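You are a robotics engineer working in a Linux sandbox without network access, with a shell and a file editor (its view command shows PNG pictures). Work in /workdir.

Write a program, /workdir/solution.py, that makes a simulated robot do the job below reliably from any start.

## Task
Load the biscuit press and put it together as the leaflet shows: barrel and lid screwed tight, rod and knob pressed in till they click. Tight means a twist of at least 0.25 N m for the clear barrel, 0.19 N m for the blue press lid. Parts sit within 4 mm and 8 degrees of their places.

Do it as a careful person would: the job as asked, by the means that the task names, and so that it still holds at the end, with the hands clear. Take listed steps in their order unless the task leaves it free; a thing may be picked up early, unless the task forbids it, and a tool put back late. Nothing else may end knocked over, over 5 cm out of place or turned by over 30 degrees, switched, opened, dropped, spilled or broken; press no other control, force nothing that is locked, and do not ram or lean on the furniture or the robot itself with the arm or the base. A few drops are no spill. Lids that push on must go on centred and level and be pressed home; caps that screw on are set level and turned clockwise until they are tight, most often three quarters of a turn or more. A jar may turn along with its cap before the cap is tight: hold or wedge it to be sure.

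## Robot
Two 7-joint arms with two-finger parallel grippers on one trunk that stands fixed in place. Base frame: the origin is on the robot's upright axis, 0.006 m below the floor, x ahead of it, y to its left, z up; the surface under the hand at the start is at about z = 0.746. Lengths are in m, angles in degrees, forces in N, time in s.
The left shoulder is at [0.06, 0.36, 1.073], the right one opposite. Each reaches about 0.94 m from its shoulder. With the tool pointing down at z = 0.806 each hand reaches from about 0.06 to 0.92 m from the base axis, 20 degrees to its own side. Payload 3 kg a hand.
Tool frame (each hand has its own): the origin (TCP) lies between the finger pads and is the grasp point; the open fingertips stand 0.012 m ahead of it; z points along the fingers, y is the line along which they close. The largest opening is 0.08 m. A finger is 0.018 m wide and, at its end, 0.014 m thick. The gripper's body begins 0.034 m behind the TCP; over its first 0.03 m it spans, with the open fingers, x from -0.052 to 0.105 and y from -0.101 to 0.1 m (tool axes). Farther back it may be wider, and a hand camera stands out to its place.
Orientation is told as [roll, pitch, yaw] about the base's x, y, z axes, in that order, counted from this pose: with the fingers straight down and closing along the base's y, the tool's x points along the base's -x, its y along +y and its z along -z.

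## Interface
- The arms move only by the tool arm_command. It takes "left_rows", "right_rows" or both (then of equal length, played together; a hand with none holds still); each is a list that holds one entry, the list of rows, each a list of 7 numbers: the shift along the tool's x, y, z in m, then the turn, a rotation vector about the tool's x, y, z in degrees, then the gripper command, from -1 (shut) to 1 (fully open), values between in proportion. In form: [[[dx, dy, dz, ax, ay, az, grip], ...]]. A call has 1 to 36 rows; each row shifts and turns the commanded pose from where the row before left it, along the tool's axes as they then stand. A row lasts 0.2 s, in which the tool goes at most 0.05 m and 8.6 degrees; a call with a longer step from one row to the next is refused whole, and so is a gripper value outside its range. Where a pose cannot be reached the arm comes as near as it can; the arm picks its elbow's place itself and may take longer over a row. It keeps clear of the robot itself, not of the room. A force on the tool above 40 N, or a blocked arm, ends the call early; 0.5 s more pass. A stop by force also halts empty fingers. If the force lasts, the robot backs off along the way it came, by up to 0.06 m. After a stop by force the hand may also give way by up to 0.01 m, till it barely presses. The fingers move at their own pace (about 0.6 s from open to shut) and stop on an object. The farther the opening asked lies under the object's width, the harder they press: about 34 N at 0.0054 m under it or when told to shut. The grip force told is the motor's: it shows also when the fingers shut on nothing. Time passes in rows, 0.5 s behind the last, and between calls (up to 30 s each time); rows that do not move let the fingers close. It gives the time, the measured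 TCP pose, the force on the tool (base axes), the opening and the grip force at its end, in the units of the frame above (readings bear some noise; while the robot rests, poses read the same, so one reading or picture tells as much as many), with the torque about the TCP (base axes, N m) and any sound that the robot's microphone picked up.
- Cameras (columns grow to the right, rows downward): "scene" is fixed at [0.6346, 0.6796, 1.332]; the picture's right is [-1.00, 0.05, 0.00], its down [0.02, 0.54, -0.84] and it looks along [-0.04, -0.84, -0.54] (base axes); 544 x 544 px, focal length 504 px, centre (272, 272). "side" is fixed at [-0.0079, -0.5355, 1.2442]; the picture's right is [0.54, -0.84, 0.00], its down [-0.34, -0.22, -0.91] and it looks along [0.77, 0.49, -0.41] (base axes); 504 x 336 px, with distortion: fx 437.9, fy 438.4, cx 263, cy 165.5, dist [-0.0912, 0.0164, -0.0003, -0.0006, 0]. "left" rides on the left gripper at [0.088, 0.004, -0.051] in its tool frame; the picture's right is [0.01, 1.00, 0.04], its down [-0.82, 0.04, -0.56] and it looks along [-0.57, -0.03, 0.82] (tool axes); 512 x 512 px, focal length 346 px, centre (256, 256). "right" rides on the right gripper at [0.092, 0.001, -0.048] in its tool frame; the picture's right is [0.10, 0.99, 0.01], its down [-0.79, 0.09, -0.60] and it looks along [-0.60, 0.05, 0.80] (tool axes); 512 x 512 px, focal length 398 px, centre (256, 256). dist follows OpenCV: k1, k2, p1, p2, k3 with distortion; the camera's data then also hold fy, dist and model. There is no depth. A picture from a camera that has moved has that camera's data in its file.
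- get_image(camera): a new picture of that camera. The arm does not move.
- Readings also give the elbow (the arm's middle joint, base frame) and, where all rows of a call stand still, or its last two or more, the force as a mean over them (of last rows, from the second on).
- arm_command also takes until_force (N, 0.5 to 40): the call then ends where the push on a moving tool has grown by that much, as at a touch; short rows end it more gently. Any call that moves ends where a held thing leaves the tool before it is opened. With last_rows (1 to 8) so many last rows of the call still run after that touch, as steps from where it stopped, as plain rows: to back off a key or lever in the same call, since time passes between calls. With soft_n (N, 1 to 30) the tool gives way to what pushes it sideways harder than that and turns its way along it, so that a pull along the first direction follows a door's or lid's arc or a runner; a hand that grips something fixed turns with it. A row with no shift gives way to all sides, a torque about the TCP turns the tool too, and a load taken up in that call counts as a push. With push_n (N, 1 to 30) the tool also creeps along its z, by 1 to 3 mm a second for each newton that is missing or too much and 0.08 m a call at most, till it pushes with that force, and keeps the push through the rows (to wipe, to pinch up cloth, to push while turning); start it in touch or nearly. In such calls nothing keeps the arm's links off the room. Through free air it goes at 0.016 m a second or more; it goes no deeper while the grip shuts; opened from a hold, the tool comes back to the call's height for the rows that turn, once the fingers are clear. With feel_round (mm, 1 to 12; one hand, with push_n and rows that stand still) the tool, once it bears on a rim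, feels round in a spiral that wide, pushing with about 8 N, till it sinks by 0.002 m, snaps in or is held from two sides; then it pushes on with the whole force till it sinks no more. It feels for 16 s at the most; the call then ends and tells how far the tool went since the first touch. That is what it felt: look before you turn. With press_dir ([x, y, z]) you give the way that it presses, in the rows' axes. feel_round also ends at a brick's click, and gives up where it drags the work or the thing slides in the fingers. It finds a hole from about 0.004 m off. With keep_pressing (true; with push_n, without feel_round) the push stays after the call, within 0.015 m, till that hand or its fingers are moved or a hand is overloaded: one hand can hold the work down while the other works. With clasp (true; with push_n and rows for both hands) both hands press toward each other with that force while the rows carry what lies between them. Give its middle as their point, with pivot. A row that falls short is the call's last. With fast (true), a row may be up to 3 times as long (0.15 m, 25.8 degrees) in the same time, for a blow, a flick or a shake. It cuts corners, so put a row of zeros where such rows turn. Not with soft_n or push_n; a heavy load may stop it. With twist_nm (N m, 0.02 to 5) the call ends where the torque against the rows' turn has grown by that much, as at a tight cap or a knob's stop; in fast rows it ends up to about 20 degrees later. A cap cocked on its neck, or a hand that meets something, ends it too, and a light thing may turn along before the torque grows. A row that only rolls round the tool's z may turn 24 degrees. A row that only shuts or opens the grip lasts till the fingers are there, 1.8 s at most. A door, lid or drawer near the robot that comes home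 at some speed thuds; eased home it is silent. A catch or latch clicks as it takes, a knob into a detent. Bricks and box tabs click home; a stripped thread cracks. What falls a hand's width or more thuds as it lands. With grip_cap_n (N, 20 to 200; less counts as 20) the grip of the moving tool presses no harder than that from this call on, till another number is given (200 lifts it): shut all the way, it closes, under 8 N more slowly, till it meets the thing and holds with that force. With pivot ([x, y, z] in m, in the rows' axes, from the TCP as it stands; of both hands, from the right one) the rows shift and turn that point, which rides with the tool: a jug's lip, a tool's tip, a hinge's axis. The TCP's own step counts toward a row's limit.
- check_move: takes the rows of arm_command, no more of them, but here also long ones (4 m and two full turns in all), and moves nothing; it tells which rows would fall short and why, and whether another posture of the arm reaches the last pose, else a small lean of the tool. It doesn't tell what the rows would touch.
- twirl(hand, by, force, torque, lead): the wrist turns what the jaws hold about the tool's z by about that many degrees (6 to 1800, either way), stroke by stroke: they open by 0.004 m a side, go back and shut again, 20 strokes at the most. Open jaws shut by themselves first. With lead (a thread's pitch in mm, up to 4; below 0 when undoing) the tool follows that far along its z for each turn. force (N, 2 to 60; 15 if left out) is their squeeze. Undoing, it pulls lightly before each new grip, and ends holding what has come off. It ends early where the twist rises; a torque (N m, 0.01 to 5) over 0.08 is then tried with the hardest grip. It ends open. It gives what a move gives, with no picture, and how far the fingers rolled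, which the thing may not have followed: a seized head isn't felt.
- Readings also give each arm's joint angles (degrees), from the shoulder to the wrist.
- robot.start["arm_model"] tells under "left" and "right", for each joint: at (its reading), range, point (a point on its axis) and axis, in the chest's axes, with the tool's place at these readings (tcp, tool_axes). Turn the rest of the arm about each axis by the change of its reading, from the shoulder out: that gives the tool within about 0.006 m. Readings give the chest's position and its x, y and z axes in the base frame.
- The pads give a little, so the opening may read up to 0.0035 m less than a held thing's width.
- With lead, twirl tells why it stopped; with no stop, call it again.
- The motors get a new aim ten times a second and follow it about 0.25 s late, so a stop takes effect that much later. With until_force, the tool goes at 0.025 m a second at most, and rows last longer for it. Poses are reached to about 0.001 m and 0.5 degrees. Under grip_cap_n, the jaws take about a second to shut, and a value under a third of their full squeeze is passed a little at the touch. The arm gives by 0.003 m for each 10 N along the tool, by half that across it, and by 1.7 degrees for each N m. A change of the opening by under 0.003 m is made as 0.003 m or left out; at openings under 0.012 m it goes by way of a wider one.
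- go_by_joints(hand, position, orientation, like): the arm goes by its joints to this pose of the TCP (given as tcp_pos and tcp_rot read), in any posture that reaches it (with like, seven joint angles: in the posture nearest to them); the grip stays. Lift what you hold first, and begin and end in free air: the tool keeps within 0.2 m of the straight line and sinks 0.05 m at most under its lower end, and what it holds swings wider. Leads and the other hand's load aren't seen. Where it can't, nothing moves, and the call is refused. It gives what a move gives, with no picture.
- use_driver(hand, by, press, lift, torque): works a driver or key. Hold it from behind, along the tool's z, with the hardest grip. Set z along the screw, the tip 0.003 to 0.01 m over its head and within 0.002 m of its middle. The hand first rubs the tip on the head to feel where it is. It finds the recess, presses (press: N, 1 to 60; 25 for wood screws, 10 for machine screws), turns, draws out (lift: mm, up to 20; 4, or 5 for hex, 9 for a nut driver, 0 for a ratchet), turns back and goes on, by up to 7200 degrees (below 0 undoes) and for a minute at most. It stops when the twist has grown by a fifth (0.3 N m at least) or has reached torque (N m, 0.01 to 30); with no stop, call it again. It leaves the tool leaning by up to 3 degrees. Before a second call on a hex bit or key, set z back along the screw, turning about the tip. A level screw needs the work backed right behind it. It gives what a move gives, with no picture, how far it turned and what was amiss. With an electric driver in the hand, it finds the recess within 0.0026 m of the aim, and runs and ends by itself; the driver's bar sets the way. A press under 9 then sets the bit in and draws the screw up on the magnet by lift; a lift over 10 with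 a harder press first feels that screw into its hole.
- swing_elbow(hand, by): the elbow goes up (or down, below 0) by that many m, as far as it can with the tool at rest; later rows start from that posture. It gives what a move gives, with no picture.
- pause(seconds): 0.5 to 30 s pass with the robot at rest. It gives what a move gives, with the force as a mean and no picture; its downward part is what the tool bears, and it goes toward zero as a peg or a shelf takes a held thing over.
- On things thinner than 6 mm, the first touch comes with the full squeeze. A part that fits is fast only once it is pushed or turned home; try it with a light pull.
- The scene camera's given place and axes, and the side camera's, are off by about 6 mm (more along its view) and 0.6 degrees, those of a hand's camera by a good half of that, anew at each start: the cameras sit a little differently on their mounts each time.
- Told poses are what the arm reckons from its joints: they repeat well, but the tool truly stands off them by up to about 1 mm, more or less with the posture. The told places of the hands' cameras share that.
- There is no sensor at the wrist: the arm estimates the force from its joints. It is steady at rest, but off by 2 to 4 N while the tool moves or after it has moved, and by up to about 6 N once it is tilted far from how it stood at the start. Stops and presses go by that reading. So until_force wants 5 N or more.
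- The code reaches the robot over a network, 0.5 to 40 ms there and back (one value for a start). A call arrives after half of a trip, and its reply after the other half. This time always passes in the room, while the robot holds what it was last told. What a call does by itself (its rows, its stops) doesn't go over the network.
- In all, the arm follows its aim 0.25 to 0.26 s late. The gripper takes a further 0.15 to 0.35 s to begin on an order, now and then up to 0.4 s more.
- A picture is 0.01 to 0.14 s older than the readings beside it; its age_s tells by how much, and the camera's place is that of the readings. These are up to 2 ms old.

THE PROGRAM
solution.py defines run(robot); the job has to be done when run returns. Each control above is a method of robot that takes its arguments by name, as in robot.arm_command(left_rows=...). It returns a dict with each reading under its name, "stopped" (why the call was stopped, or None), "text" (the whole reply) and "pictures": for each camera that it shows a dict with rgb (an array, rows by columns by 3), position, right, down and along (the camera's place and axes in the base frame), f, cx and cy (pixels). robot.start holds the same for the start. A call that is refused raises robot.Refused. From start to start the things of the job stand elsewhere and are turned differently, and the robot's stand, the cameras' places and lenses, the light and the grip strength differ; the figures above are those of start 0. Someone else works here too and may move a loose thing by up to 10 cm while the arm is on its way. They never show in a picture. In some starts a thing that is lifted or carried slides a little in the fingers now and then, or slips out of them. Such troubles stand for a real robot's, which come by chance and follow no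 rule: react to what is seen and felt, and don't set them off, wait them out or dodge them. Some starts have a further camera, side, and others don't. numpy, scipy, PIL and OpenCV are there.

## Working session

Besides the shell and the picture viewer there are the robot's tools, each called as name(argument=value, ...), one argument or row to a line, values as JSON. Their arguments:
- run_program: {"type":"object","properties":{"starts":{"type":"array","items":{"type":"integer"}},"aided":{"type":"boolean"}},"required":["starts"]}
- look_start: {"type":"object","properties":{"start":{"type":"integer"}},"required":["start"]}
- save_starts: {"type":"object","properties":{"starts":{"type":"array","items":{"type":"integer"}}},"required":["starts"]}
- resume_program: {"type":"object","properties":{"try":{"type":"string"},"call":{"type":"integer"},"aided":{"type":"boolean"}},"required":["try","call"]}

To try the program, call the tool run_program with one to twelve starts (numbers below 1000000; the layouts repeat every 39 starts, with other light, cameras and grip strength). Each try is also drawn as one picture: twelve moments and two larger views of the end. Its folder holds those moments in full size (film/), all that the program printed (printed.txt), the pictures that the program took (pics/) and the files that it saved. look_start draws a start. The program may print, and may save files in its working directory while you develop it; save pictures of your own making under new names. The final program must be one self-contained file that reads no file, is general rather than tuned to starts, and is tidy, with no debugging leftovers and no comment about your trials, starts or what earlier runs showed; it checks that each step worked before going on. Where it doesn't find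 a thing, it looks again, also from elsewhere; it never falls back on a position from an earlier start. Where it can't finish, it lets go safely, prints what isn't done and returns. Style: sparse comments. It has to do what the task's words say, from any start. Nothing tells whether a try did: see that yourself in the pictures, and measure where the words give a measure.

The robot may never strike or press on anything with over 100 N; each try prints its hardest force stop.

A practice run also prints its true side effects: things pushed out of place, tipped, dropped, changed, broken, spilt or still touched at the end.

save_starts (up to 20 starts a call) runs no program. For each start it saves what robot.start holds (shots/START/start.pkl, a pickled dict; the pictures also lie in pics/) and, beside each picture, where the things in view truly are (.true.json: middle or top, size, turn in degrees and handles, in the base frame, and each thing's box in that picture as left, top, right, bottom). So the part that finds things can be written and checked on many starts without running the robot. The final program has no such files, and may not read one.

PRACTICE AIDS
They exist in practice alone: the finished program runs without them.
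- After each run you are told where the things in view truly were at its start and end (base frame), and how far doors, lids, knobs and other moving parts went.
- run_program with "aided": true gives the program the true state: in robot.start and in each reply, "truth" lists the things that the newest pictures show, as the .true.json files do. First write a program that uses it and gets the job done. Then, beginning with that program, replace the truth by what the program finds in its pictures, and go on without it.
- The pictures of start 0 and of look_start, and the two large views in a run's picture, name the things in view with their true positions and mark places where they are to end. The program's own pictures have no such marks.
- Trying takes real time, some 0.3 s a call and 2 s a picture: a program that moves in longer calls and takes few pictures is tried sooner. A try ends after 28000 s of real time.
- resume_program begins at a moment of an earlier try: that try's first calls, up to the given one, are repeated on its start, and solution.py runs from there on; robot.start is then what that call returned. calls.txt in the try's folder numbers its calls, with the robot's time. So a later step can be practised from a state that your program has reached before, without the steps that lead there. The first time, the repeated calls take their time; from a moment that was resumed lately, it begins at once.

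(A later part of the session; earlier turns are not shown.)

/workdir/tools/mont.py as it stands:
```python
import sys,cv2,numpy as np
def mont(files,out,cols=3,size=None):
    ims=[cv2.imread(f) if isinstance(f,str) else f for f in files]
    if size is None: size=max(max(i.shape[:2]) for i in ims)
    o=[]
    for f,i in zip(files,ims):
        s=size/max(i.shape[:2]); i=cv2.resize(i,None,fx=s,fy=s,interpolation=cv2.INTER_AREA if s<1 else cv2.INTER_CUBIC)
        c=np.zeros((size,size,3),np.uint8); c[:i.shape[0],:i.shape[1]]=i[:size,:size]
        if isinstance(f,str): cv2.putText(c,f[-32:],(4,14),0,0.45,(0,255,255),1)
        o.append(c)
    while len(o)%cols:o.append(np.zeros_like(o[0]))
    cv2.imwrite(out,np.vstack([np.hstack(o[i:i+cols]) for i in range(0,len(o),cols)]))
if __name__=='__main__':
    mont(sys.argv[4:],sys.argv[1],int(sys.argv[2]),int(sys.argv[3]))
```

View /tmp/m.png

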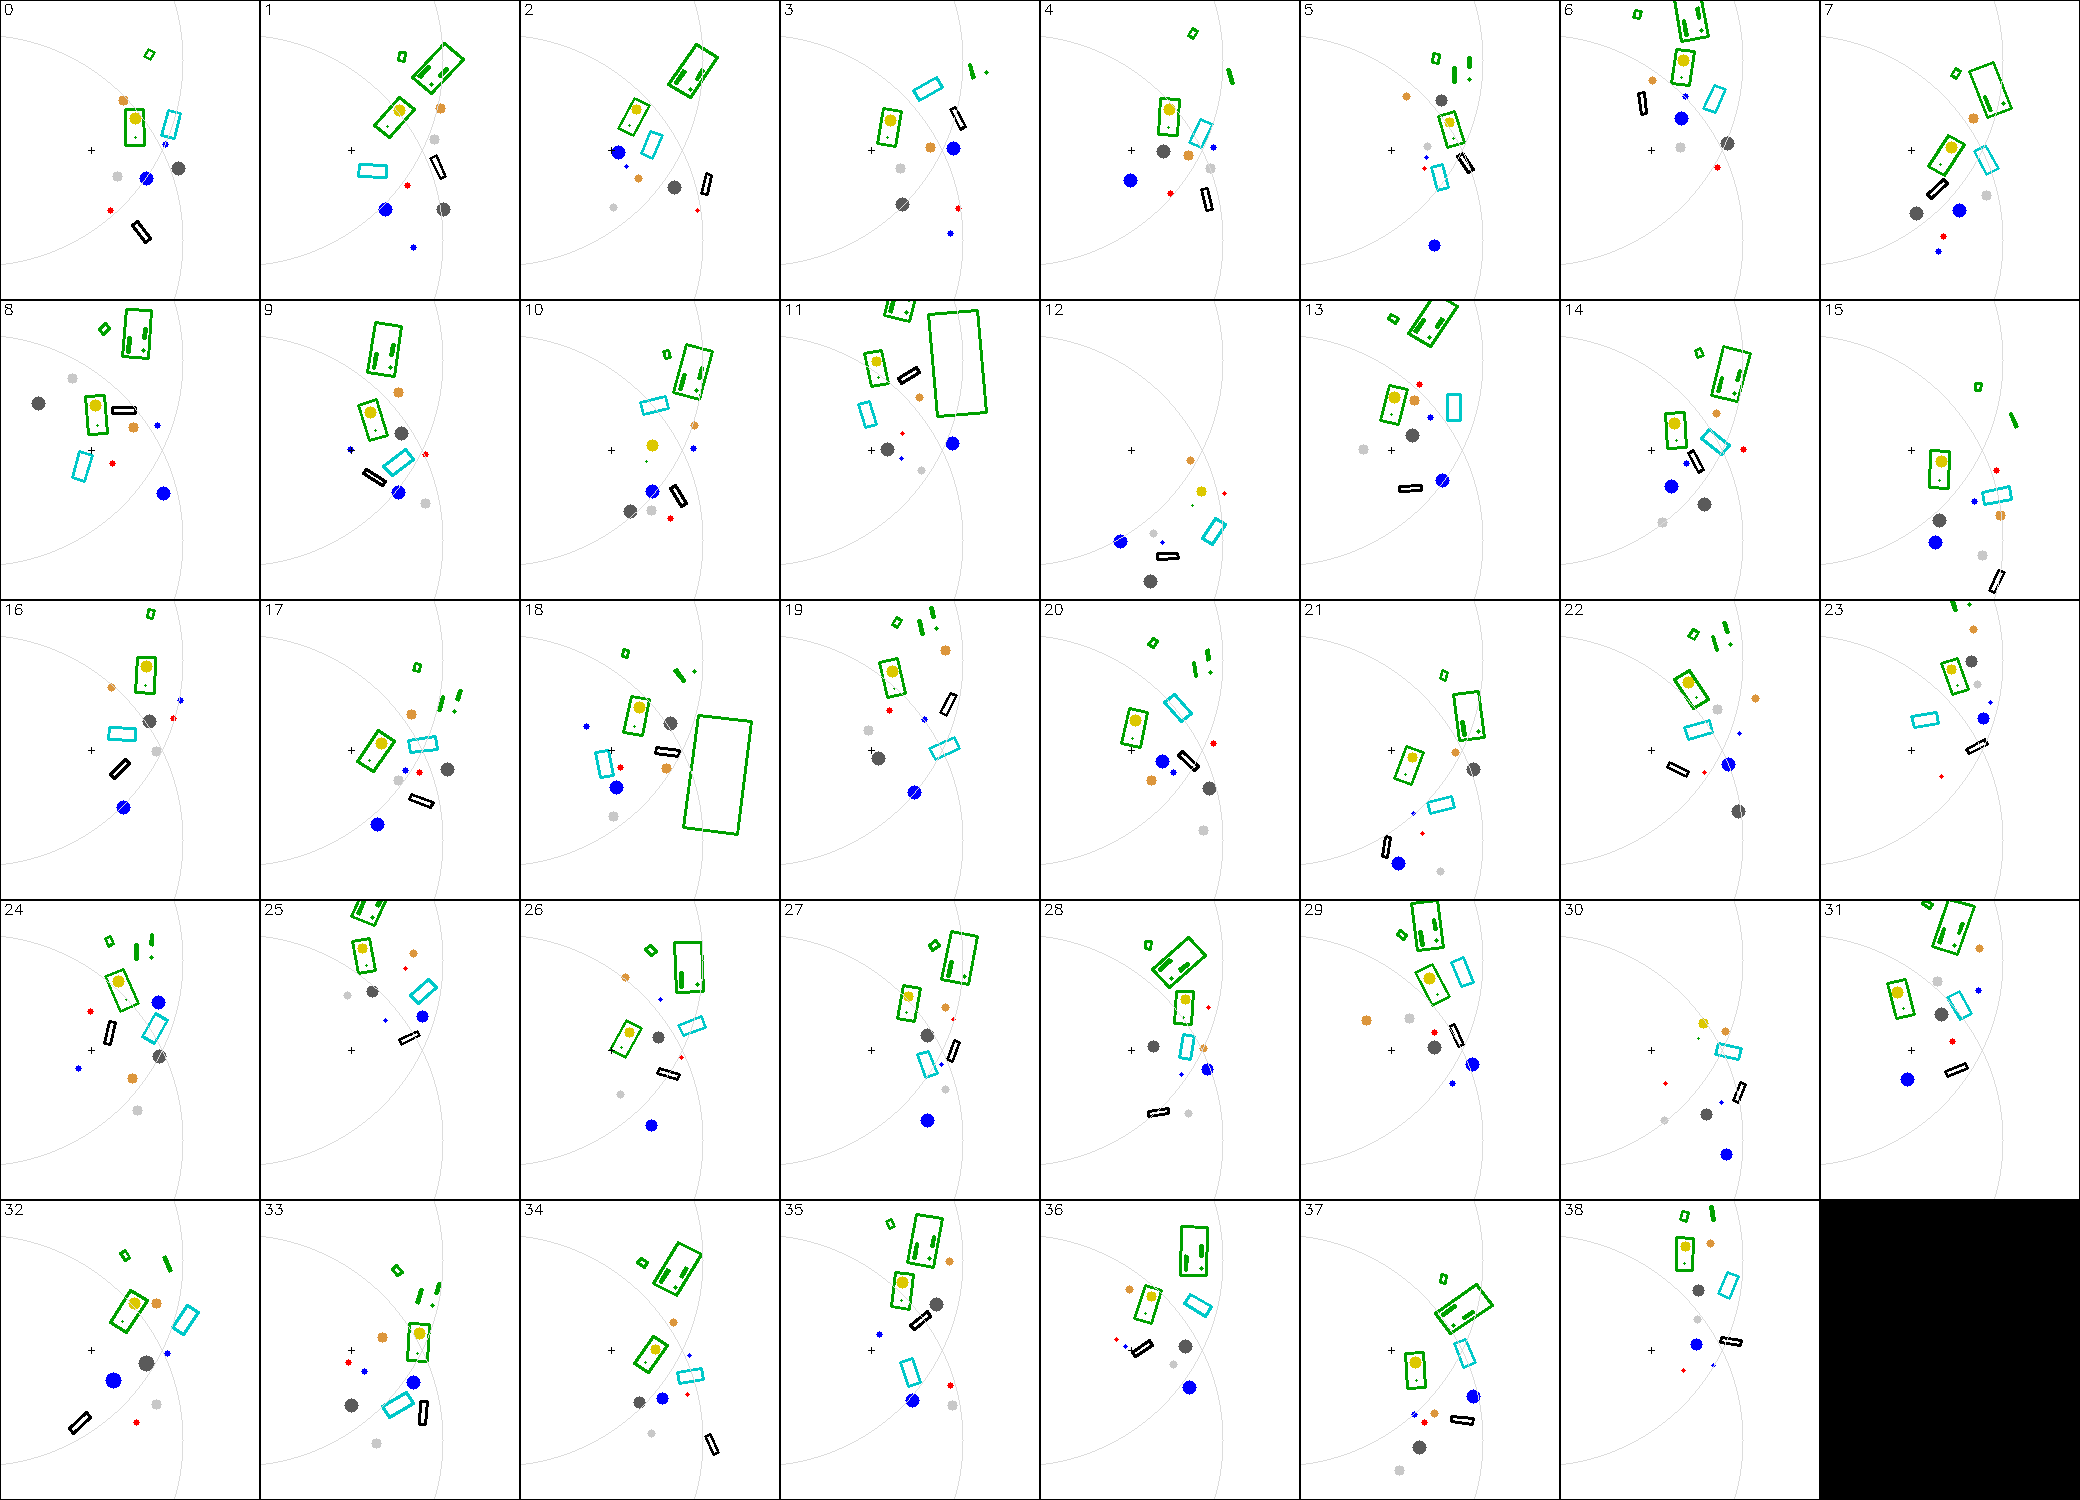

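```bash
cd /workdir && cat > dev/base1.py <<'E'
import numpy as np, cv2, pickle
from scipy.spatial.transform import Rotation as Rot
R0=np.diag([-1.,1,-1]); Z=np.array([0,0,1.])
def rpy(r): return Rot.from_euler('xyz',r,degrees=True).as_matrix()@R0
class Bot:
    def __init__(s,robot,grip=None):
        s.r=robot; s.T={}; s.take(robot.start)
        if 'left_tcp_pos' not in s.last: s.take(robot.pause(seconds=.5))
        s.grip={h:s.last[h+'_gripper_width']/0.04-1 if s.last[h+'_finger_force']<3 else -1 for h in('left','right')}
        s.aim={h:s.pose(h) for h in s.grip}
    def take(s,r):
        s.last=r
        for t in r.get('truth',[]): s.T[t['name'].split()[-1] if t['name']!='chilled dough log' else 'dough']=t
        return r
    def pose(s,h): return np.array(s.last[h+'_tcp_pos']),rpy(s.last[h+'_tcp_rot'])
    def rows(s,h,p,R,step=0.045,turn=8):
        p0,Rc=s.aim[h]; p=np.array(p)
        rv=Rot.from_matrix(Rc.T@R).as_rotvec(degrees=True)
        n=max(1,int(np.ceil(max(np.linalg.norm(p-p0)/step,np.linalg.norm(rv)/turn))))
        out=[]
        for i in range(n):
            out.append([*(Rc.T@(p-p0)/n),*(rv/n),s.grip[h]]); Rc=Rc@Rot.from_rotvec(rv/n,degrees=True).as_matrix()
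        return [[float(x) for x in r] for r in out]
    def show(s,h,t=''):
        l=s.last
        ex={k:v for k,v in l.items() if not k.startswith(('left_','right_','chest','truth','pictures','text','left joints','right joints')) and k!='t' and v is not None}
        print(t,h[0],l['t'],l[h+'_tcp_pos'],l[h+'_tcp_rot'],'F',l[h+'_force'],l[h+'_torque'],'w',l[h+'_gripper_width'],l[h+'_finger_force'],ex or '')
    def cmd(s,h,rows,**k):
        for i in range(0,len(rows),36):
            p,R=s.aim[h]
            for r in rows[i:i+36]: p=p+R@r[:3]; R=R@Rot.from_rotvec(r[3:6],degrees=True).as_matrix()
            s.take(s.r.arm_command(**{h+'_rows':[rows[i:i+36]]},**k))
            s.aim[h]=p,R
            if s.last['stopped'] or 'push_n' in k or np.linalg.norm(s.pose(h)[0]-p)>.008: s.aim[h]=s.pose(h); s.show(h,'  !'); break
        return s.last
    def move(s,h,p,R=None,step=0.045,turn=8,**k):
        R=s.aim[h][1] if R is None else R
        return s.cmd(h,s.rows(h,p,R,step,turn),**k)
    def by(s,h,d,**k): return s.move(h,s.aim[h][0]+d,**k)
    def jaw(s,h,w,**k):
        s.grip[h]=w/.04-1; s.cmd(h,[[0,0,0,0,0,0,s.grip[h]]],**k); s.show(h,'jaw')
    def pic(s,c):
        l=s.last; r=s.take(s.r.get_image(camera=c)); s.last=l; return r['pictures'][c]
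    def c(s,n): return np.array(s.T[n]['centre'])
    def tr(s,*ns):
        for n in ns: t=s.T[n]; print('   T',n,t['centre'],t['yaw'],t['tilt'],t['foot_top_z'],{k:v for k,v in t.items() if k not in('name','centre','size','yaw','tilt','foot_top_z','box')} or '')
E
cat dev/base1.py > solution.py; cat >> solution.py <<'E'
def run(robot):
    b=Bot(robot); h='left'; zt=.738
    b.tr(*b.T)
    b.move('right',[.4,-.5,1.05])
    A=np.array([.5,-.03,zt])
    D=lambda y: rpy([0,0,y])
    f=b.c('foot'); f[2]=zt
    b.move(h,f+Z*.15,D(0)); b.move(h,f+Z*.018); b.jaw(h,0); b.pic(h)
    b.move(h,f+Z*.15); b.move(h,A+Z*.15); b.move(h,A+Z*.03); b.move(h,A+Z*.01,until_force=6,step=.002); b.jaw(h,.08); b.move(h,A+Z*.15)
    b.pic(h); b.tr('foot')
    d=b.c('disc'); top=b.T['disc']['foot_top_z'][0]; d[2]=top
    b.move(h,d+Z*.13,D(-60)); b.jaw(h,.062); b.pic(h); b.move(h,d+Z*.02); b.move(h,d+Z*.005,until_force=5,step=.001); b.by(h,Z*.002); b.show(h,'up')
    b.jaw(h,0,grip_cap_n=20); b.pic(h); b.move(h,d+Z*.13); b.pic(h); b.tr('disc')
    b.move(h,A+Z*.15,D(-40)); b.move(h,A+Z*.045); b.pic(h); b.tr('disc','foot')
    b.move(h,A+Z*.025,until_force=5,step=.001); b.pic(h); b.tr('disc','foot'); b.by(h,Z*.002); b.jaw(h,.06); b.move(h,A+Z*.08); b.pic(h); b.tr('disc','foot')
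    b.jaw(h,.08); b.move(h,A+Z*.15)
    c=b.c('barrel')
    b.move(h,c+Z*.07+[.03,0,0],rpy([0,10,0])); b.pic(h)
    b.move(h,c+Z*.12,D(-90)); b.move(h,c+Z*.07+[0,-.03,0],D(-90));b.pic(h)
    b.move(h,c+Z*.14,D(-90))
    R=rpy([0,-45,-1]); g=c+[-.032,0,0]-R[:,2]*.004
    b.move(h,g+Z*.14,R); b.move(h,g+Z*.03);  b.move(h,g,until_force=6,step=.003); b.show(h,'at'); b.jaw(h,0,grip_cap_n=200); b.pic(h); b.pic('scene')
    b.by(h,Z*.14); b.pic(h); b.tr('barrel')
    R=rpy([0,45,-1]); B=np.array([.5,.09,zt])
    b.move(h,B+Z*.16,R); b.pic('scene'); b.tr('barrel'); b.move(h,B+Z*.1); b.move(h,B+Z*.07,until_force=5,step=.002); b.pic('scene'); b.jaw(h,.08); b.by(h,Z*.06); b.pic(h); b.tr('barrel')
    b.move(h,B+Z*.17,D(0)); b.pic(h); b.tr('barrel'); b.jaw(h,.08)
E
```

```text
(no output)
```

run_program(
  starts=[16],
  aided=true,
)

```text
start 16: the program ran to its end; ended at 67 s after 58 calls; force stops 0; side effects: none; picture: runs/006_start16/film.png
truly, at the start (base frame, m): press foot middle [0.724, 0.113, 0.751], turned -169.0 degrees; star disc middle [0.715, 0.332, 0.771], turned 99.0 degrees; chilled dough log middle [0.577, 0.252, 0.779], turned 159.0 degrees; white piston middle [0.751, -0.004, 0.753], turned 1.0 degrees; red dosing collar middle [0.818, 0.127, 0.748], turned 150.0 degrees; black cross handle middle [0.611, -0.076, 0.746], turned 46.0 degrees; clear barrel middle [0.62, 0.064, 0.763], turned 179.0 degrees; piston rod middle [0.71, 0.259, 0.789], turned 79.0 degrees; blue press lid middle [0.625, -0.228, 0.752], turned -152.0 degrees; blue end knob middle [0.846, 0.197, 0.748], turned 145.0 degrees; parts holder middle [0.711, 0.299, 0.754], turned -92.0 degrees; biscuit chimney middle [0.73, 0.545, 0.757], turned -101.0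 degrees
truly, at the end (base frame, m): press foot middle [0.5, -0.029, 0.751], turned -168.0 degrees; star disc middle [0.5, -0.03, 0.752], turned 119.0 degrees; chilled dough log middle [0.577, 0.252, 0.779], turned 159.0 degrees; white piston middle [0.751, -0.004, 0.753], turned 1.0 degrees; red dosing collar middle [0.818, 0.127, 0.748], turned 150.0 degrees; black cross handle middle [0.611, -0.076, 0.746], turned 46.0 degrees; clear barrel middle [0.493, 0.09, 0.789], turned -1.0 degrees; piston rod middle [0.71, 0.259, 0.789], turned 79.0 degrees; blue press lid middle [0.625, -0.228, 0.752], turned -152.0 degrees; blue end knob middle [0.846, 0.197, 0.748], turned 145.0 degrees; parts holder middle [0.711, 0.299, 0.754], turned -92.0 degrees
 11 (left hand)': "the force on the tool changed by as much as was asked; the commanded pose now lies on the row's line, as far along as the tool got"}
   T disc [0.501, -0.03, 0.77] 119.0 0 [0.768, 0.772] 
   T foot [0.5, -0.029, 0.751] -168.0 0 [0.738, 0.764] 
jaw l 36.3 [0.5004, -0.0297, 0.7781] [-0.1, -0.2, -40.1] F [-2.2, -1.1, -1.5] [-0.08, -0.09, 0.05] w 0.0603 0.0 
   T disc [0.5, -0.03, 0.752] 119.0 0 [0.751, 0.754] 
   T foot [0.5, -0.029, 0.751] -168.0 0 [0.738, 0.764] 
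jaw l 38.2 [0.4993, -0.0301, 0.8175] [-0.1, -0.2, -40.1] F [-0.1, -1.5, -1.2] [0.06, 0.04, 0.07] w 0.0799 0.0 
  ! l 53.0 [0.5852, 0.0648, 0.7701] [0.2, -44.2, -1.1] F [-0.5, -1.3, -3.1] [0.01, -0.12, 0.18] w 0.0799 0.0 {'stopped': "stopped in row 10 (left hand): the force on the tool changed by as much as was asked; the commanded pose now lies on the row's line, as far along as the tool got", 'stopped in row 10 (left hand)': "the force on the tool changed by as much as was asked; the commanded pose now lies on the row's line, as far along as the tool got"}
at l 53.0 [0.5852, 0.0648, 0.7701] [0.2, -44.2, -1.1] F [-0.5, -1.3, -3.1] [0.01, -0.12, 0.18] w 0.0799 0.0 {'stopped': "stopped in row 10 (left hand): the force on the tool changed by as much as was asked; the commanded pose now lies on the row's line, as far along as the tool got", 'stopped in row 10 (left hand)': "the force on the tool changed by as much as was asked; the commanded pose now lies on the row's line, as far along as the tool got"}
jaw l 54.7 [0.5853, 0.0637, 0.7717] [-0.1, -44.5, -0.6] F [-0.2, -1.0, 2.7] [0.0, 0.17, 0.14] w 0.0477 40.0 
   T barrel [0.617, 0.065, 0.902] 174.0 91 [0.877, 0.927] 
   T barrel [0.491, 0.089, 0.862] -1.0 1 [0.81, 0.913] 
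  ! l 62.6 [0.4986, 0.089, 0.8248] [0.0, 44.2, -1.0] F [-2.4, 1.1, 0.7] [-0.18, -0.32, 0.08] w 0.0477 39.9 {'stopped': "stopped in row 8 (left hand): the force on the tool changed by as much as was asked; the commanded pose now lies on the row's line, as far along as the tool got", 'stopped in row 8 (left hand)': "the force on the tool changed by as much as was asked; the commanded pose now lies on the row's line, as far along as the tool got"}
jaw l 63.9 [0.4986, 0.089, 0.8248] [0.0, 44.2, -1.0] F [-2.5, 0.8, 0.7] [-0.18, -0.34, 0.08] w 0.0798 0.2 
   T barrel [0.493, 0.09, 0.789] -1.0 0 [0.738, 0.84] 
   T barrel [0.493, 0.09, 0.789] -1.0 0 [0.738, 0.84] 
jaw l 67.4 [0.4999, 0.0906, 0.908] [0.3, 0.0, 0.2] F [-1.6, -0.4, -1.0] [-0.13, -0.14, -0.06] w 0.0798 0.2
```

```bash
cd /workdir; d=$(ls -d runs/*/|tail -1); head -30 $d/printed.txt | cut -c1-300; python3 tools/mont.py /tmp/m.png 5 380 $(ls $d/pics/*png | tail -n +5)
```

```text
   T foot [0.724, 0.113, 0.751] -169.0 0 [0.738, 0.764] 
   T disc [0.715, 0.332, 0.771] 99.0 0 [0.77, 0.773] 
   T dough [0.577, 0.252, 0.779] 159.0 0 [0.738, 0.819] 
   T piston [0.751, -0.004, 0.753] 1.0 0 [0.738, 0.767] 
   T collar [0.818, 0.127, 0.748] 150.0 0 [0.738, 0.757] 
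   T handle [0.611, -0.076, 0.746] 46.0 0 [0.738, 0.755] 
   T barrel [0.62, 0.064, 0.763] 179.0 90 [0.738, 0.787] 
   T rod [0.71, 0.259, 0.789] 79.0 0 [0.742, 0.836] 
   T lid [0.625, -0.228, 0.752] -152.0 0 [0.738, 0.765] 
   T knob [0.846, 0.197, 0.748] 145.0 0 [0.738, 0.758] 
   T holder [0.711, 0.299, 0.754] -92.0 0 [0.738, 0.77] 
   T chimney [0.73, 0.545, 0.757] -101.0 0 [0.738, 0.776] 
jaw l 7.2 [0.724, 0.1133, 0.7565] [0.0, 0.0, -0.1] F [-0.2, 0.0, -1.2] [-0.12, 0.07, 0.08] w 0.0575 40.0 
  ! l 13.8 [0.5, -0.0298, 0.756] [0.0, 0.0, -0.1] F [-0.4, -1.1, -2.1] [0.01, -0.01, -0.04] w 0.0575 40.1 {'stopped': "stopped in row 9 (left hand): the force on the tool changed by as much as was asked; the commanded pose now lies on the row's line, as far along as the tool got", 'stopped in row 9 
jaw l 14.9 [0.5, -0.0298, 0.756] [0.0, 0.0, -0.1] F [-0.8, -0.8, -1.5] [-0.04, -0.02, -0.03] w 0.0795 0.1 
   T foot [0.5, -0.029, 0.751] -168.0 0 [0.738, 0.764] 
jaw l 19.6 [0.7136, 0.3328, 0.9] [0.0, 0.1, -59.8] F [-0.6, 0.1, -0.5] [-0.2, 0.05, 0.03] w 0.0615 0.1 
up l 25.2 [0.7141, 0.3326, 0.7775] [0.0, 0.1, -59.8] F [-0.7, -0.9, 0.6] [-0.06, 0.03, 0.09] w 0.0615 0.1 
jaw l 26.7 [0.7141, 0.3326, 0.7775] [0.0, 0.1, -59.8] F [-0.6, -0.8, 0.2] [-0.07, 0.03, 0.08] w 0.0473 17.7 
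   T disc [0.715, 0.332, 0.894] 99.0 0 [0.892, 0.896] 
   T disc [0.501, -0.031, 0.778] 119.0 0 [0.776, 0.78] 
   T foot [0.5, -0.029, 0.751] -168.0 0 [0.738, 0.764] 
  ! l 34.4 [0.5002, -0.0297, 0.7762] [-0.1, -0.1, -40.1] F [-1.5, -1.3, -0.4] [-0.07, -0.04, 0.07] w 0.0473 17.9 {'stopped': "stopped in row 11 (left hand): the force on the tool changed by as much as was asked; the commanded pose now lies on the row's line, as far along as the tool got", 'stopped i
   T disc [0.501, -0.03, 0.77] 119.0 0 [0.768, 0.772] 
   T foot [0.5, -0.029, 0.751] -168.0 0 [0.738, 0.764] 
jaw l 36.3 [0.5004, -0.0297, 0.7781] [-0.1, -0.2, -40.1] F [-2.2, -1.1, -1.5] [-0.08, -0.09, 0.05] w 0.0603 0.0 
   T disc [0.5, -0.03, 0.752] 119.0 0 [0.751, 0.754] 
   T foot [0.5, -0.029, 0.751] -168.0 0 [0.738, 0.764] 
jaw l 38.2 [0.4993, -0.0301, 0.8175] [-0.1, -0.2, -40.1] F [-0.1, -1.5, -1.2] [0.06, 0.04, 0.07] w 0.0799 0.0 
  ! l 53.0 [0.5852, 0.0648, 0.7701] [0.2, -44.2, -1.1] F [-0.5, -1.3, -3.1] [0.01, -0.12, 0.18] w 0.0799 0.0 {'stopped': "stopped in row 10 (left hand): the force on the tool changed by as much as was asked; the commanded pose now lies on the row's line, as far along as the tool got", 'stopped in ro
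```

View /tmp/m.png

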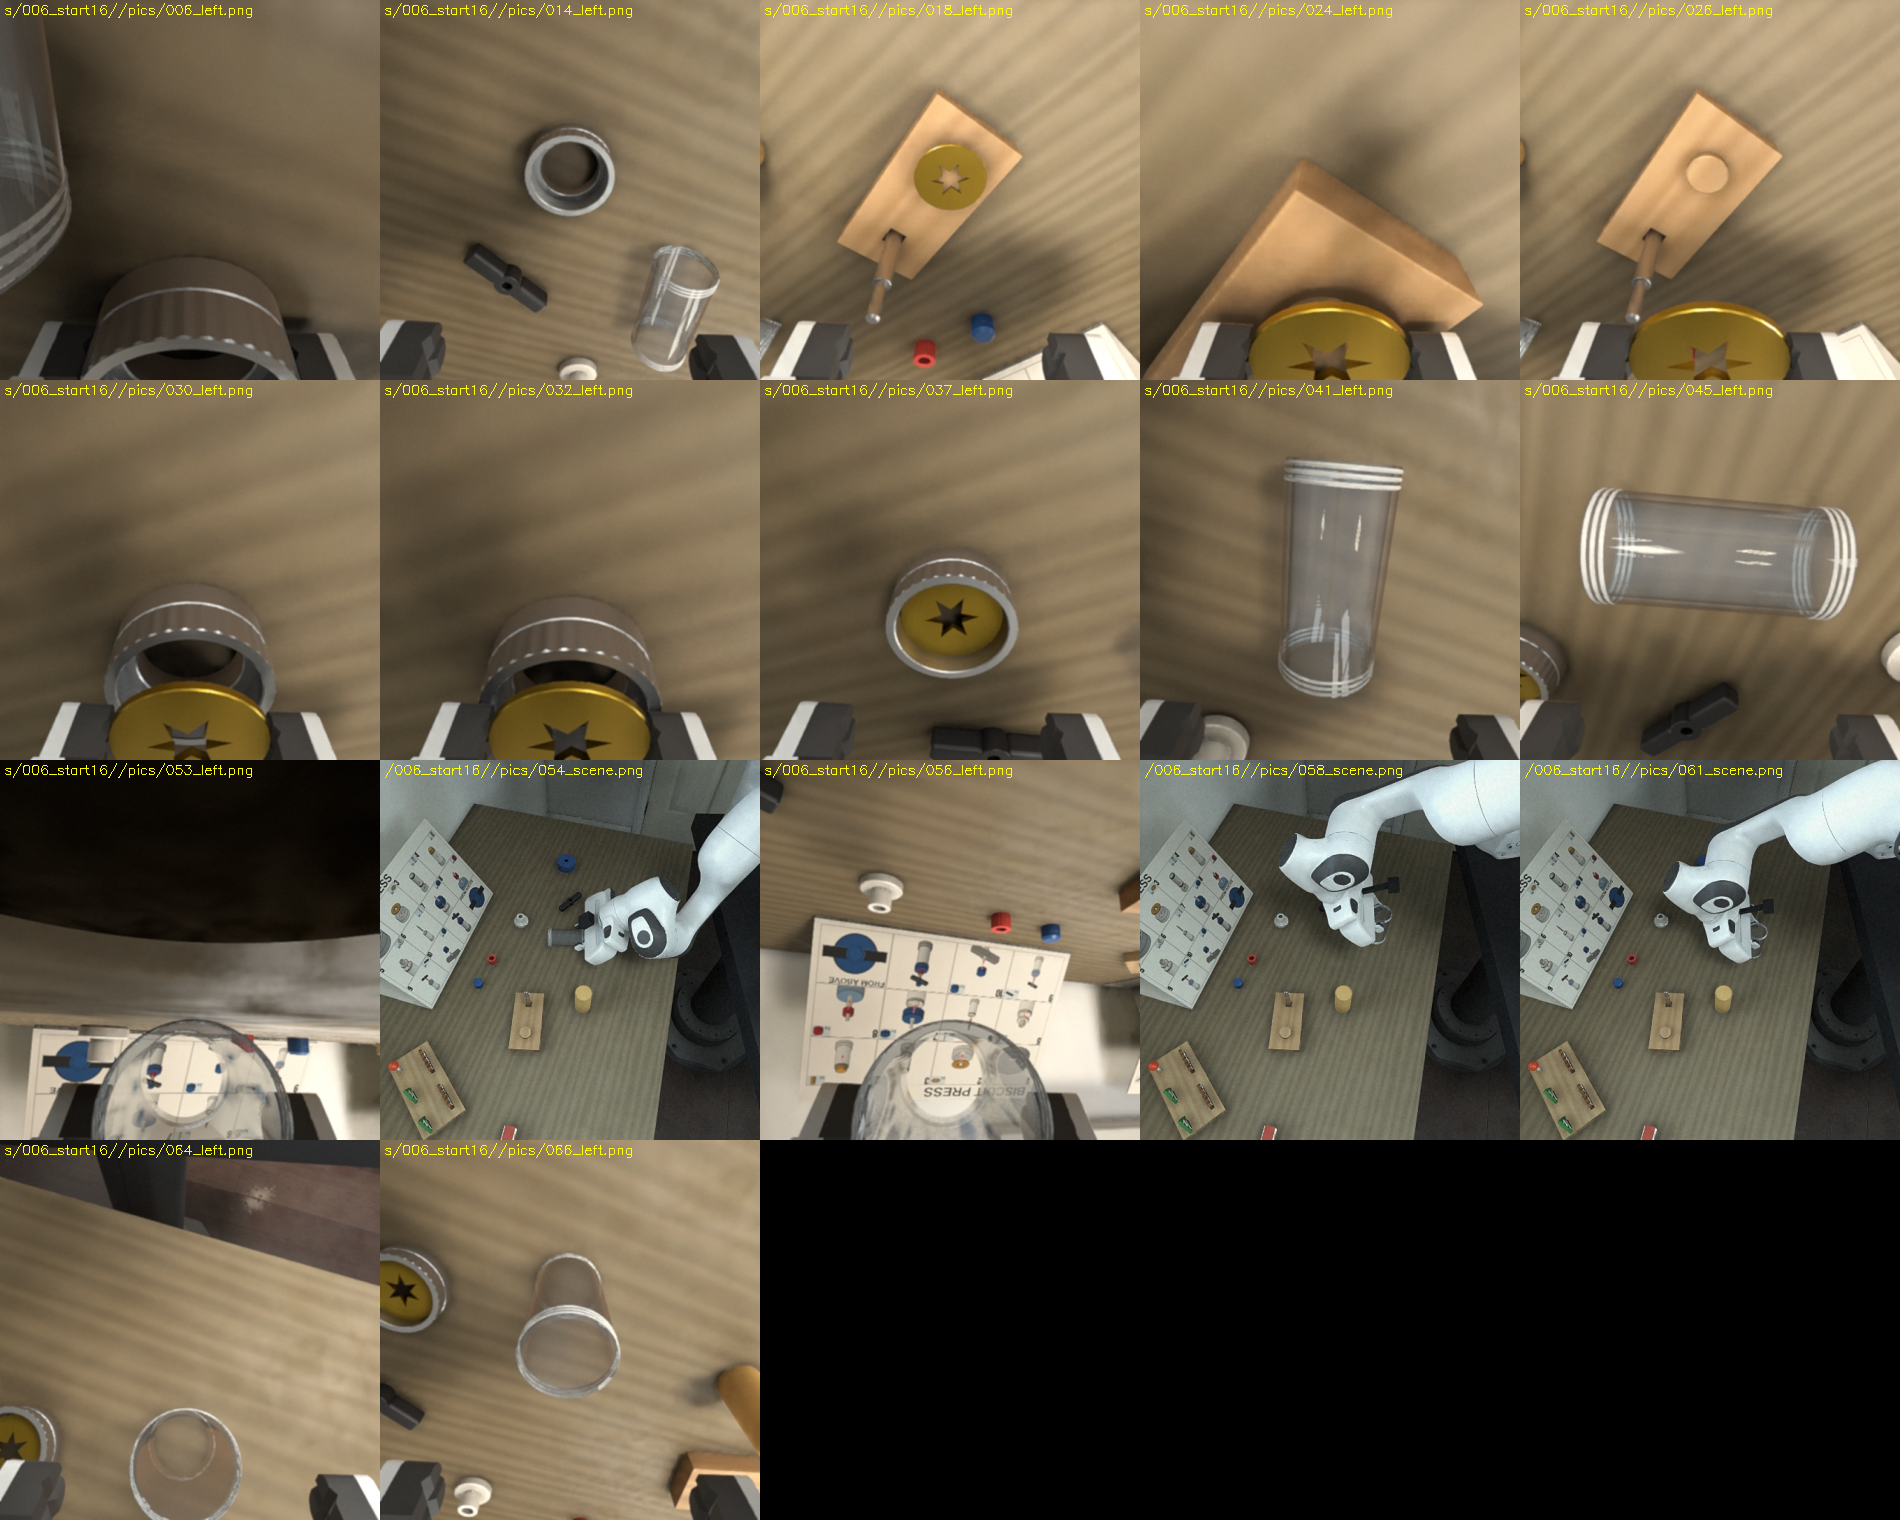

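```bash
cd /workdir && python3 - <<'E'
s=open('dev/base1.py').read()
s=s.replace("""ex={k:v for k,v in l.items() if not k.startswith(('left_',""","""ex={k[:60]:str(v)[:(45 if 'changed by as much' in str(v) else 260)] for k,v in l.items() if not k.startswith(('stopped in','left_',""")
open('dev/base1.py','w').write(s)
E
cat dev/base1.py > solution.py; cat >> solution.py <<'E'
def run(robot):
    b=Bot(robot); h='left'; zt=.738
    A=np.array([.5,-.0297,zt]); B=np.array([.493,.09,zt])
    D=lambda y: rpy([0,0,y])
    b.move(h,B+Z*.17,D(-90)); b.move(h,B+Z*.085); b.jaw(h,0); b.jaw(h,.07); b.move(h,B+Z*.085,D(0)); b.jaw(h,0); b.pic(h)
    b.move(h,B+Z*.13); b.move(h,A+Z*.13); b.move(h,A+Z*.115); b.pic(h); b.show(h); b.tr('barrel','foot')
    b.move(h,A+Z*.09,until_force=6,step=.001); b.pic(h); b.tr('barrel','foot','disc')
    b.jaw(h,.06); b.move(h,b.aim[h][0],D(70)); b.jaw(h,0)
    for i in range(2):
        for j in range(4):
            b.cmd(h,[[0,0,0,0,0,15,-1]]*4,push_n=10,twist_nm=.6); b.tr('barrel','foot')
        b.jaw(h,.06); b.cmd(h,[[0,0,0,0,0,-20,.5]]*12); b.jaw(h,0)
    b.pic('scene')
E
```

```text
(no output)
```

resume_program(
  try="006_start16",
  call=58,
  aided=true,
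)

```text
start 16: the program ran to its end; ended at 112 s after 31 calls; force stops 0; side effects: pr barrel is still touched; picture: runs/007_start16/film.png
truly, at the start (base frame, m): press foot middle [0.724, 0.113, 0.751], turned -169.0 degrees; star disc middle [0.715, 0.332, 0.771], turned 99.0 degrees; chilled dough log middle [0.577, 0.252, 0.779], turned 159.0 degrees; white piston middle [0.751, -0.004, 0.753], turned 1.0 degrees; red dosing collar middle [0.818, 0.127, 0.748], turned 150.0 degrees; black cross handle middle [0.611, -0.076, 0.746], turned 46.0 degrees; clear barrel middle [0.62, 0.064, 0.763], turned 179.0 degrees; piston rod middle [0.71, 0.259, 0.789], turned 79.0 degrees; blue press lid middle [0.625, -0.228, 0.752], turned -152.0 degrees; blue end knob middle [0.846, 0.197, 0.748], turned 145.0 degrees; parts holder middle [0.711, 0.299, 0.754], turned -92.0 degrees; biscuit chimney middle [0.73, 0.545, 0.757], turned -101.0 degrees
truly, at the end (base frame, m): press foot middle [0.501, -0.03, 0.751], turned -175.0 degrees; star disc middle [0.501, -0.03, 0.752], turned 113.0 degrees; chilled dough log middle [0.577, 0.252, 0.779], turned 159.0 degrees; white piston middle [0.751, -0.004, 0.753], turned 1.0 degrees; red dosing collar middle [0.818, 0.127, 0.748], turned 150.0 degrees; black cross handle middle [0.611, -0.076, 0.746], turned 46.0 degrees; clear barrel middle [0.5, -0.03, 0.807], turned -121.0 degrees; piston rod middle [0.71, 0.259, 0.789], turned 79.0 degrees; blue press lid middle [0.625, -0.228, 0.752], turned -152.0 degrees; blue end knob middle [0.846, 0.197, 0.748], turned 145.0 degrees; parts holder middle [0.711, 0.299, 0.754], turned -92.0 degrees
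752] 119.0 0 [0.751, 0.754] 
jaw l 84.8 [0.5006, -0.0297, 0.8485] [-0.3, 0.0, 0.1] F [-2.9, -1.4, -0.2] [0.04, -0.15, 0.08] w 0.0596 0.2 
jaw l 88.6 [0.5002, -0.0297, 0.8485] [-0.1, 0.0, 70.1] F [-2.3, 0.9, -2.2] [-0.21, -0.09, 0.11] w 0.0476 40.3 
  ! l 90.0 [0.501, -0.0301, 0.848] [-0.1, -0.1, 9.9] F [0.4, 2.1, 10.0] [-0.01, 0.17, 0.1] w 0.0476 40.0 
   T barrel [0.501, -0.03, 0.81] -61.0 0 [0.76, 0.861] 
   T foot [0.501, -0.03, 0.751] -171.0 0 [0.738, 0.764] 
  ! l 91.5 [0.5012, -0.0305, 0.8475] [0.0, -0.1, -50.0] F [-0.2, 1.0, 8.9] [-0.25, 0.2, 0.11] w 0.0476 39.3 
   T barrel [0.501, -0.031, 0.81] -121.0 0 [0.759, 0.861] 
   T foot [0.501, -0.03, 0.751] -171.0 0 [0.738, 0.764] 
  ! l 92.8 [0.5015, -0.0304, 0.8471] [-0.1, -0.1, -110.0] F [-1.7, 0.2, 9.2] [-0.11, 0.05, 0.04] w 0.0476 39.8 
   T barrel [0.501, -0.031, 0.809] 179.0 0 [0.759, 0.86] 
   T foot [0.501, -0.031, 0.751] -172.0 0 [0.738, 0.764] 
  ! l 94.1 [0.5016, -0.0306, 0.8466] [0.0, -0.1, -169.8] F [-0.8, -0.5, 9.7] [0.07, 0.26, 0.04] w 0.0476 39.8 
   T barrel [0.501, -0.031, 0.809] 119.0 0 [0.758, 0.859] 
   T foot [0.501, -0.031, 0.751] -172.0 0 [0.738, 0.764] 
jaw l 95.7 [0.5015, -0.0305, 0.8466] [-0.1, -0.1, -169.8] F [-0.5, -0.7, -1.5] [-0.03, 0.13, 0.05] w 0.0596 0.0 
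jaw l 100.2 [0.5006, -0.0304, 0.8415] [0.2, -0.1, 70.2] F [-1.2, 0.0, 0.0] [-0.25, -0.01, 0.06] w 0.0476 40.4 
  ! l 101.5 [0.5009, -0.0305, 0.8407] [0.2, -0.1, 10.1] F [-2.5, -1.9, 10.0] [0.1, 0.22, 0.03] w 0.0476 40.2 
   T barrel [0.501, -0.03, 0.808] 59.0 0 [0.758, 0.859] 
   T foot [0.501, -0.03, 0.751] -172.0 0 [0.738, 0.764] 
  ! l 102.9 [0.5013, -0.0305, 0.8403] [0.0, -0.1, -50.0] F [-4.5, -1.7, 10.6] [0.08, -0.23, 0.04] w 0.0476 40.3 
   T barrel [0.501, -0.03, 0.808] -1.0 0 [0.757, 0.859] 
   T foot [0.501, -0.03, 0.751] -172.0 0 [0.738, 0.764] 
  ! l 104.2 [0.5014, -0.0306, 0.8399] [0.2, -0.1, -109.9] F [-1.6, 2.4, 12.0] [-0.36, 0.05, 0.05] w 0.0475 40.0 
   T barrel [0.501, -0.03, 0.807] -61.0 0 [0.757, 0.858] 
   T foot [0.501, -0.03, 0.751] -174.0 0 [0.738, 0.764] 
  ! l 105.5 [0.5012, -0.0307, 0.8394] [0.1, 0.0, -169.9] F [1.2, 0.5, 10.9] [-0.07, 0.31, -0.02] w 0.0475 40.0 
   T barrel [0.501, -0.03, 0.807] -121.0 0 [0.756, 0.858] 
   T foot [0.501, -0.03, 0.751] -175.0 0 [0.738, 0.764] 
jaw l 107.1 [0.5011, -0.0302, 0.8393] [0.1, -0.1, -169.9] F [0.9, -1.4, -0.3] [0.06, 0.16, -0.04] w 0.0595 0.2 
jaw l 111.6 [0.5004, -0.0299, 0.8343] [0.0, 0.0, 70.0] F [0.5, 1.3, 0.4] [-0.28, 0.04, 0.08] w 0.0475 40.3
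```

```bash
cd /workdir; d=$(ls -d runs/*/|tail -1); cat $d/printed.txt | cut -c1-400; tail -3 $d/calls.txt
```

```text
jaw l 73.1 [0.4934, 0.0901, 0.8227] [0.1, -0.2, -89.9] F [-0.5, -1.5, -0.4] [0.04, 0.0, 0.07] w 0.0486 40.1 
jaw l 74.3 [0.4934, 0.0902, 0.8227] [0.1, -0.2, -89.9] F [-0.7, -1.6, -0.4] [0.06, -0.02, 0.07] w 0.0696 0.1 
jaw l 78.8 [0.493, 0.09, 0.8233] [-0.3, 0.0, 0.1] F [-0.6, -0.1, -0.9] [-0.07, -0.01, -0.04] w 0.0486 39.2 
 l 81.5 [0.4999, -0.0298, 0.8534] [-0.3, 0.0, 0.1] F [-0.6, 0.0, -0.8] [-0.07, 0.06, 0.07] w 0.0486 40.1 
   T barrel [0.5, -0.03, 0.819] -1.0 0 [0.768, 0.87] 
   T foot [0.5, -0.029, 0.751] -168.0 0 [0.738, 0.764] 
  ! l 83.7 [0.5006, -0.0297, 0.8485] [-0.3, 0.0, 0.1] F [-3.0, -1.3, 0.0] [0.06, -0.17, 0.08] w 0.0486 39.7 {'stopped': 'stopped in row 8 (left hand): the force on th'}
   T barrel [0.501, -0.029, 0.814] -1.0 0 [0.764, 0.865] 
   T foot [0.5, -0.029, 0.751] -168.0 0 [0.738, 0.764] 
   T disc [0.5, -0.03, 0.752] 119.0 0 [0.751, 0.754] 
jaw l 84.8 [0.5006, -0.0297, 0.8485] [-0.3, 0.0, 0.1] F [-2.9, -1.4, -0.2] [0.04, -0.15, 0.08] w 0.0596 0.2 
jaw l 88.6 [0.5002, -0.0297, 0.8485] [-0.1, 0.0, 70.1] F [-2.3, 0.9, -2.2] [-0.21, -0.09, 0.11] w 0.0476 40.3 
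  ! l 90.0 [0.501, -0.0301, 0.848] [-0.1, -0.1, 9.9] F [0.4, 2.1, 10.0] [-0.01, 0.17, 0.1] w 0.0476 40.0 
   T barrel [0.501, -0.03, 0.81] -61.0 0 [0.76, 0.861] 
   T foot [0.501, -0.03, 0.751] -171.0 0 [0.738, 0.764] 
  ! l 91.5 [0.5012, -0.0305, 0.8475] [0.0, -0.1, -50.0] F [-0.2, 1.0, 8.9] [-0.25, 0.2, 0.11] w 0.0476 39.3 
   T barrel [0.501, -0.031, 0.81] -121.0 0 [0.759, 0.861] 
   T foot [0.501, -0.03, 0.751] -171.0 0 [0.738, 0.764] 
  ! l 92.8 [0.5015, -0.0304, 0.8471] [-0.1, -0.1, -110.0] F [-1.7, 0.2, 9.2] [-0.11, 0.05, 0.04] w 0.0476 39.8 
   T barrel [0.501, -0.031, 0.809] 179.0 0 [0.759, 0.86] 
   T foot [0.501, -0.031, 0.751] -172.0 0 [0.738, 0.764] 
  ! l 94.1 [0.5016, -0.0306, 0.8466] [0.0, -0.1, -169.8] F [-0.8, -0.5, 9.7] [0.07, 0.26, 0.04] w 0.0476 39.8 
   T barrel [0.501, -0.031, 0.809] 119.0 0 [0.758, 0.859] 
   T foot [0.501, -0.031, 0.751] -172.0 0 [0.738, 0.764] 
jaw l 95.7 [0.5015, -0.0305, 0.8466] [-0.1, -0.1, -169.8] F [-0.5, -0.7, -1.5] [-0.03, 0.13, 0.05] w 0.0596 0.0 
jaw l 100.2 [0.5006, -0.0304, 0.8415] [0.2, -0.1, 70.2] F [-1.2, 0.0, 0.0] [-0.25, -0.01, 0.06] w 0.0476 40.4 
  ! l 101.5 [0.5009, -0.0305, 0.8407] [0.2, -0.1, 10.1] F [-2.5, -1.9, 10.0] [0.1, 0.22, 0.03] w 0.0476 40.2 
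   T barrel [0.501, -0.03, 0.808] 59.0 0 [0.758, 0.859] 
   T foot [0.501, -0.03, 0.751] -172.0 0 [0.738, 0.764] 
  ! l 102.9 [0.5013, -0.0305, 0.8403] [0.0, -0.1, -50.0] F [-4.5, -1.7, 10.6] [0.08, -0.23, 0.04] w 0.0476 40.3 
   T barrel [0.501, -0.03, 0.808] -1.0 0 [0.757, 0.859] 
   T foot [0.501, -0.03, 0.751] -172.0 0 [0.738, 0.764] 
  ! l 104.2 [0.5014, -0.0306, 0.8399] [0.2, -0.1, -109.9] F [-1.6, 2.4, 12.0] [-0.36, 0.05, 0.05] w 0.0475 40.0 
   T barrel [0.501, -0.03, 0.807] -61.0 0 [0.757, 0.858] 
   T foot [0.501, -0.03, 0.751] -174.0 0 [0.738, 0.764] 
  ! l 105.5 [0.5012, -0.0307, 0.8394] [0.1, 0.0, -169.9] F [1.2, 0.5, 10.9] [-0.07, 0.31, -0.02] w 0.0475 40.0 
   T barrel [0.501, -0.03, 0.807] -121.0 0 [0.756, 0.858] 
   T foot [0.501, -0.03, 0.751] -175.0 0 [0.738, 0.764] 
jaw l 107.1 [0.5011, -0.0302, 0.8393] [0.1, -0.1, -169.9] F [0.9, -1.4, -0.3] [0.06, 0.16, -0.04] w 0.0595 0.2 
jaw l 111.6 [0.5004, -0.0299, 0.8343] [0.0, 0.0, 70.0] F [0.5, 1.3, 0.4] [-0.28, 0.04, 0.08] w 0.0475 40.3 
87 110.0 s arm_command
88 111.6 s arm_command
89 111.7 s get_image
```

```bash
cd /workdir && cat dev/base1.py > solution.py; cat >> solution.py <<'E'
def run(robot):
    b=Bot(robot); h='left'; zt=.738
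    def tr(): print('      barrel',b.T['barrel']['yaw'],b.T['barrel']['foot_top_z'],'foot',b.T['foot']['yaw'],b.T['foot']['centre'],'rel',(b.T['barrel']['yaw']-b.T['foot']['yaw'])%360)
    b.cmd(h,[[0,0,0,0,0,15,-1]]*12,push_n=10,twist_nm=.6); tr()
    b.jaw(h,.06); b.cmd(h,[[0,0,-.01,0,0,0,.5]]); b.show(h); b.cmd(h,[[0,0,0,0,0,-20,.5]]*9); b.jaw(h,0)
    for i in range(8):
        b.cmd(h,[[0,0,0,0,0,5,-1]]*4,push_n=10); tr()
    for n in (20,20,30,30,30,30):
        b.cmd(h,[[0,0,0,0,0,0,-1]]*3+[[0,0,0,0,0,3,-1]]*5,push_n=n); tr()
    b.jaw(h,.06)
E
```

```text
(no output)
```

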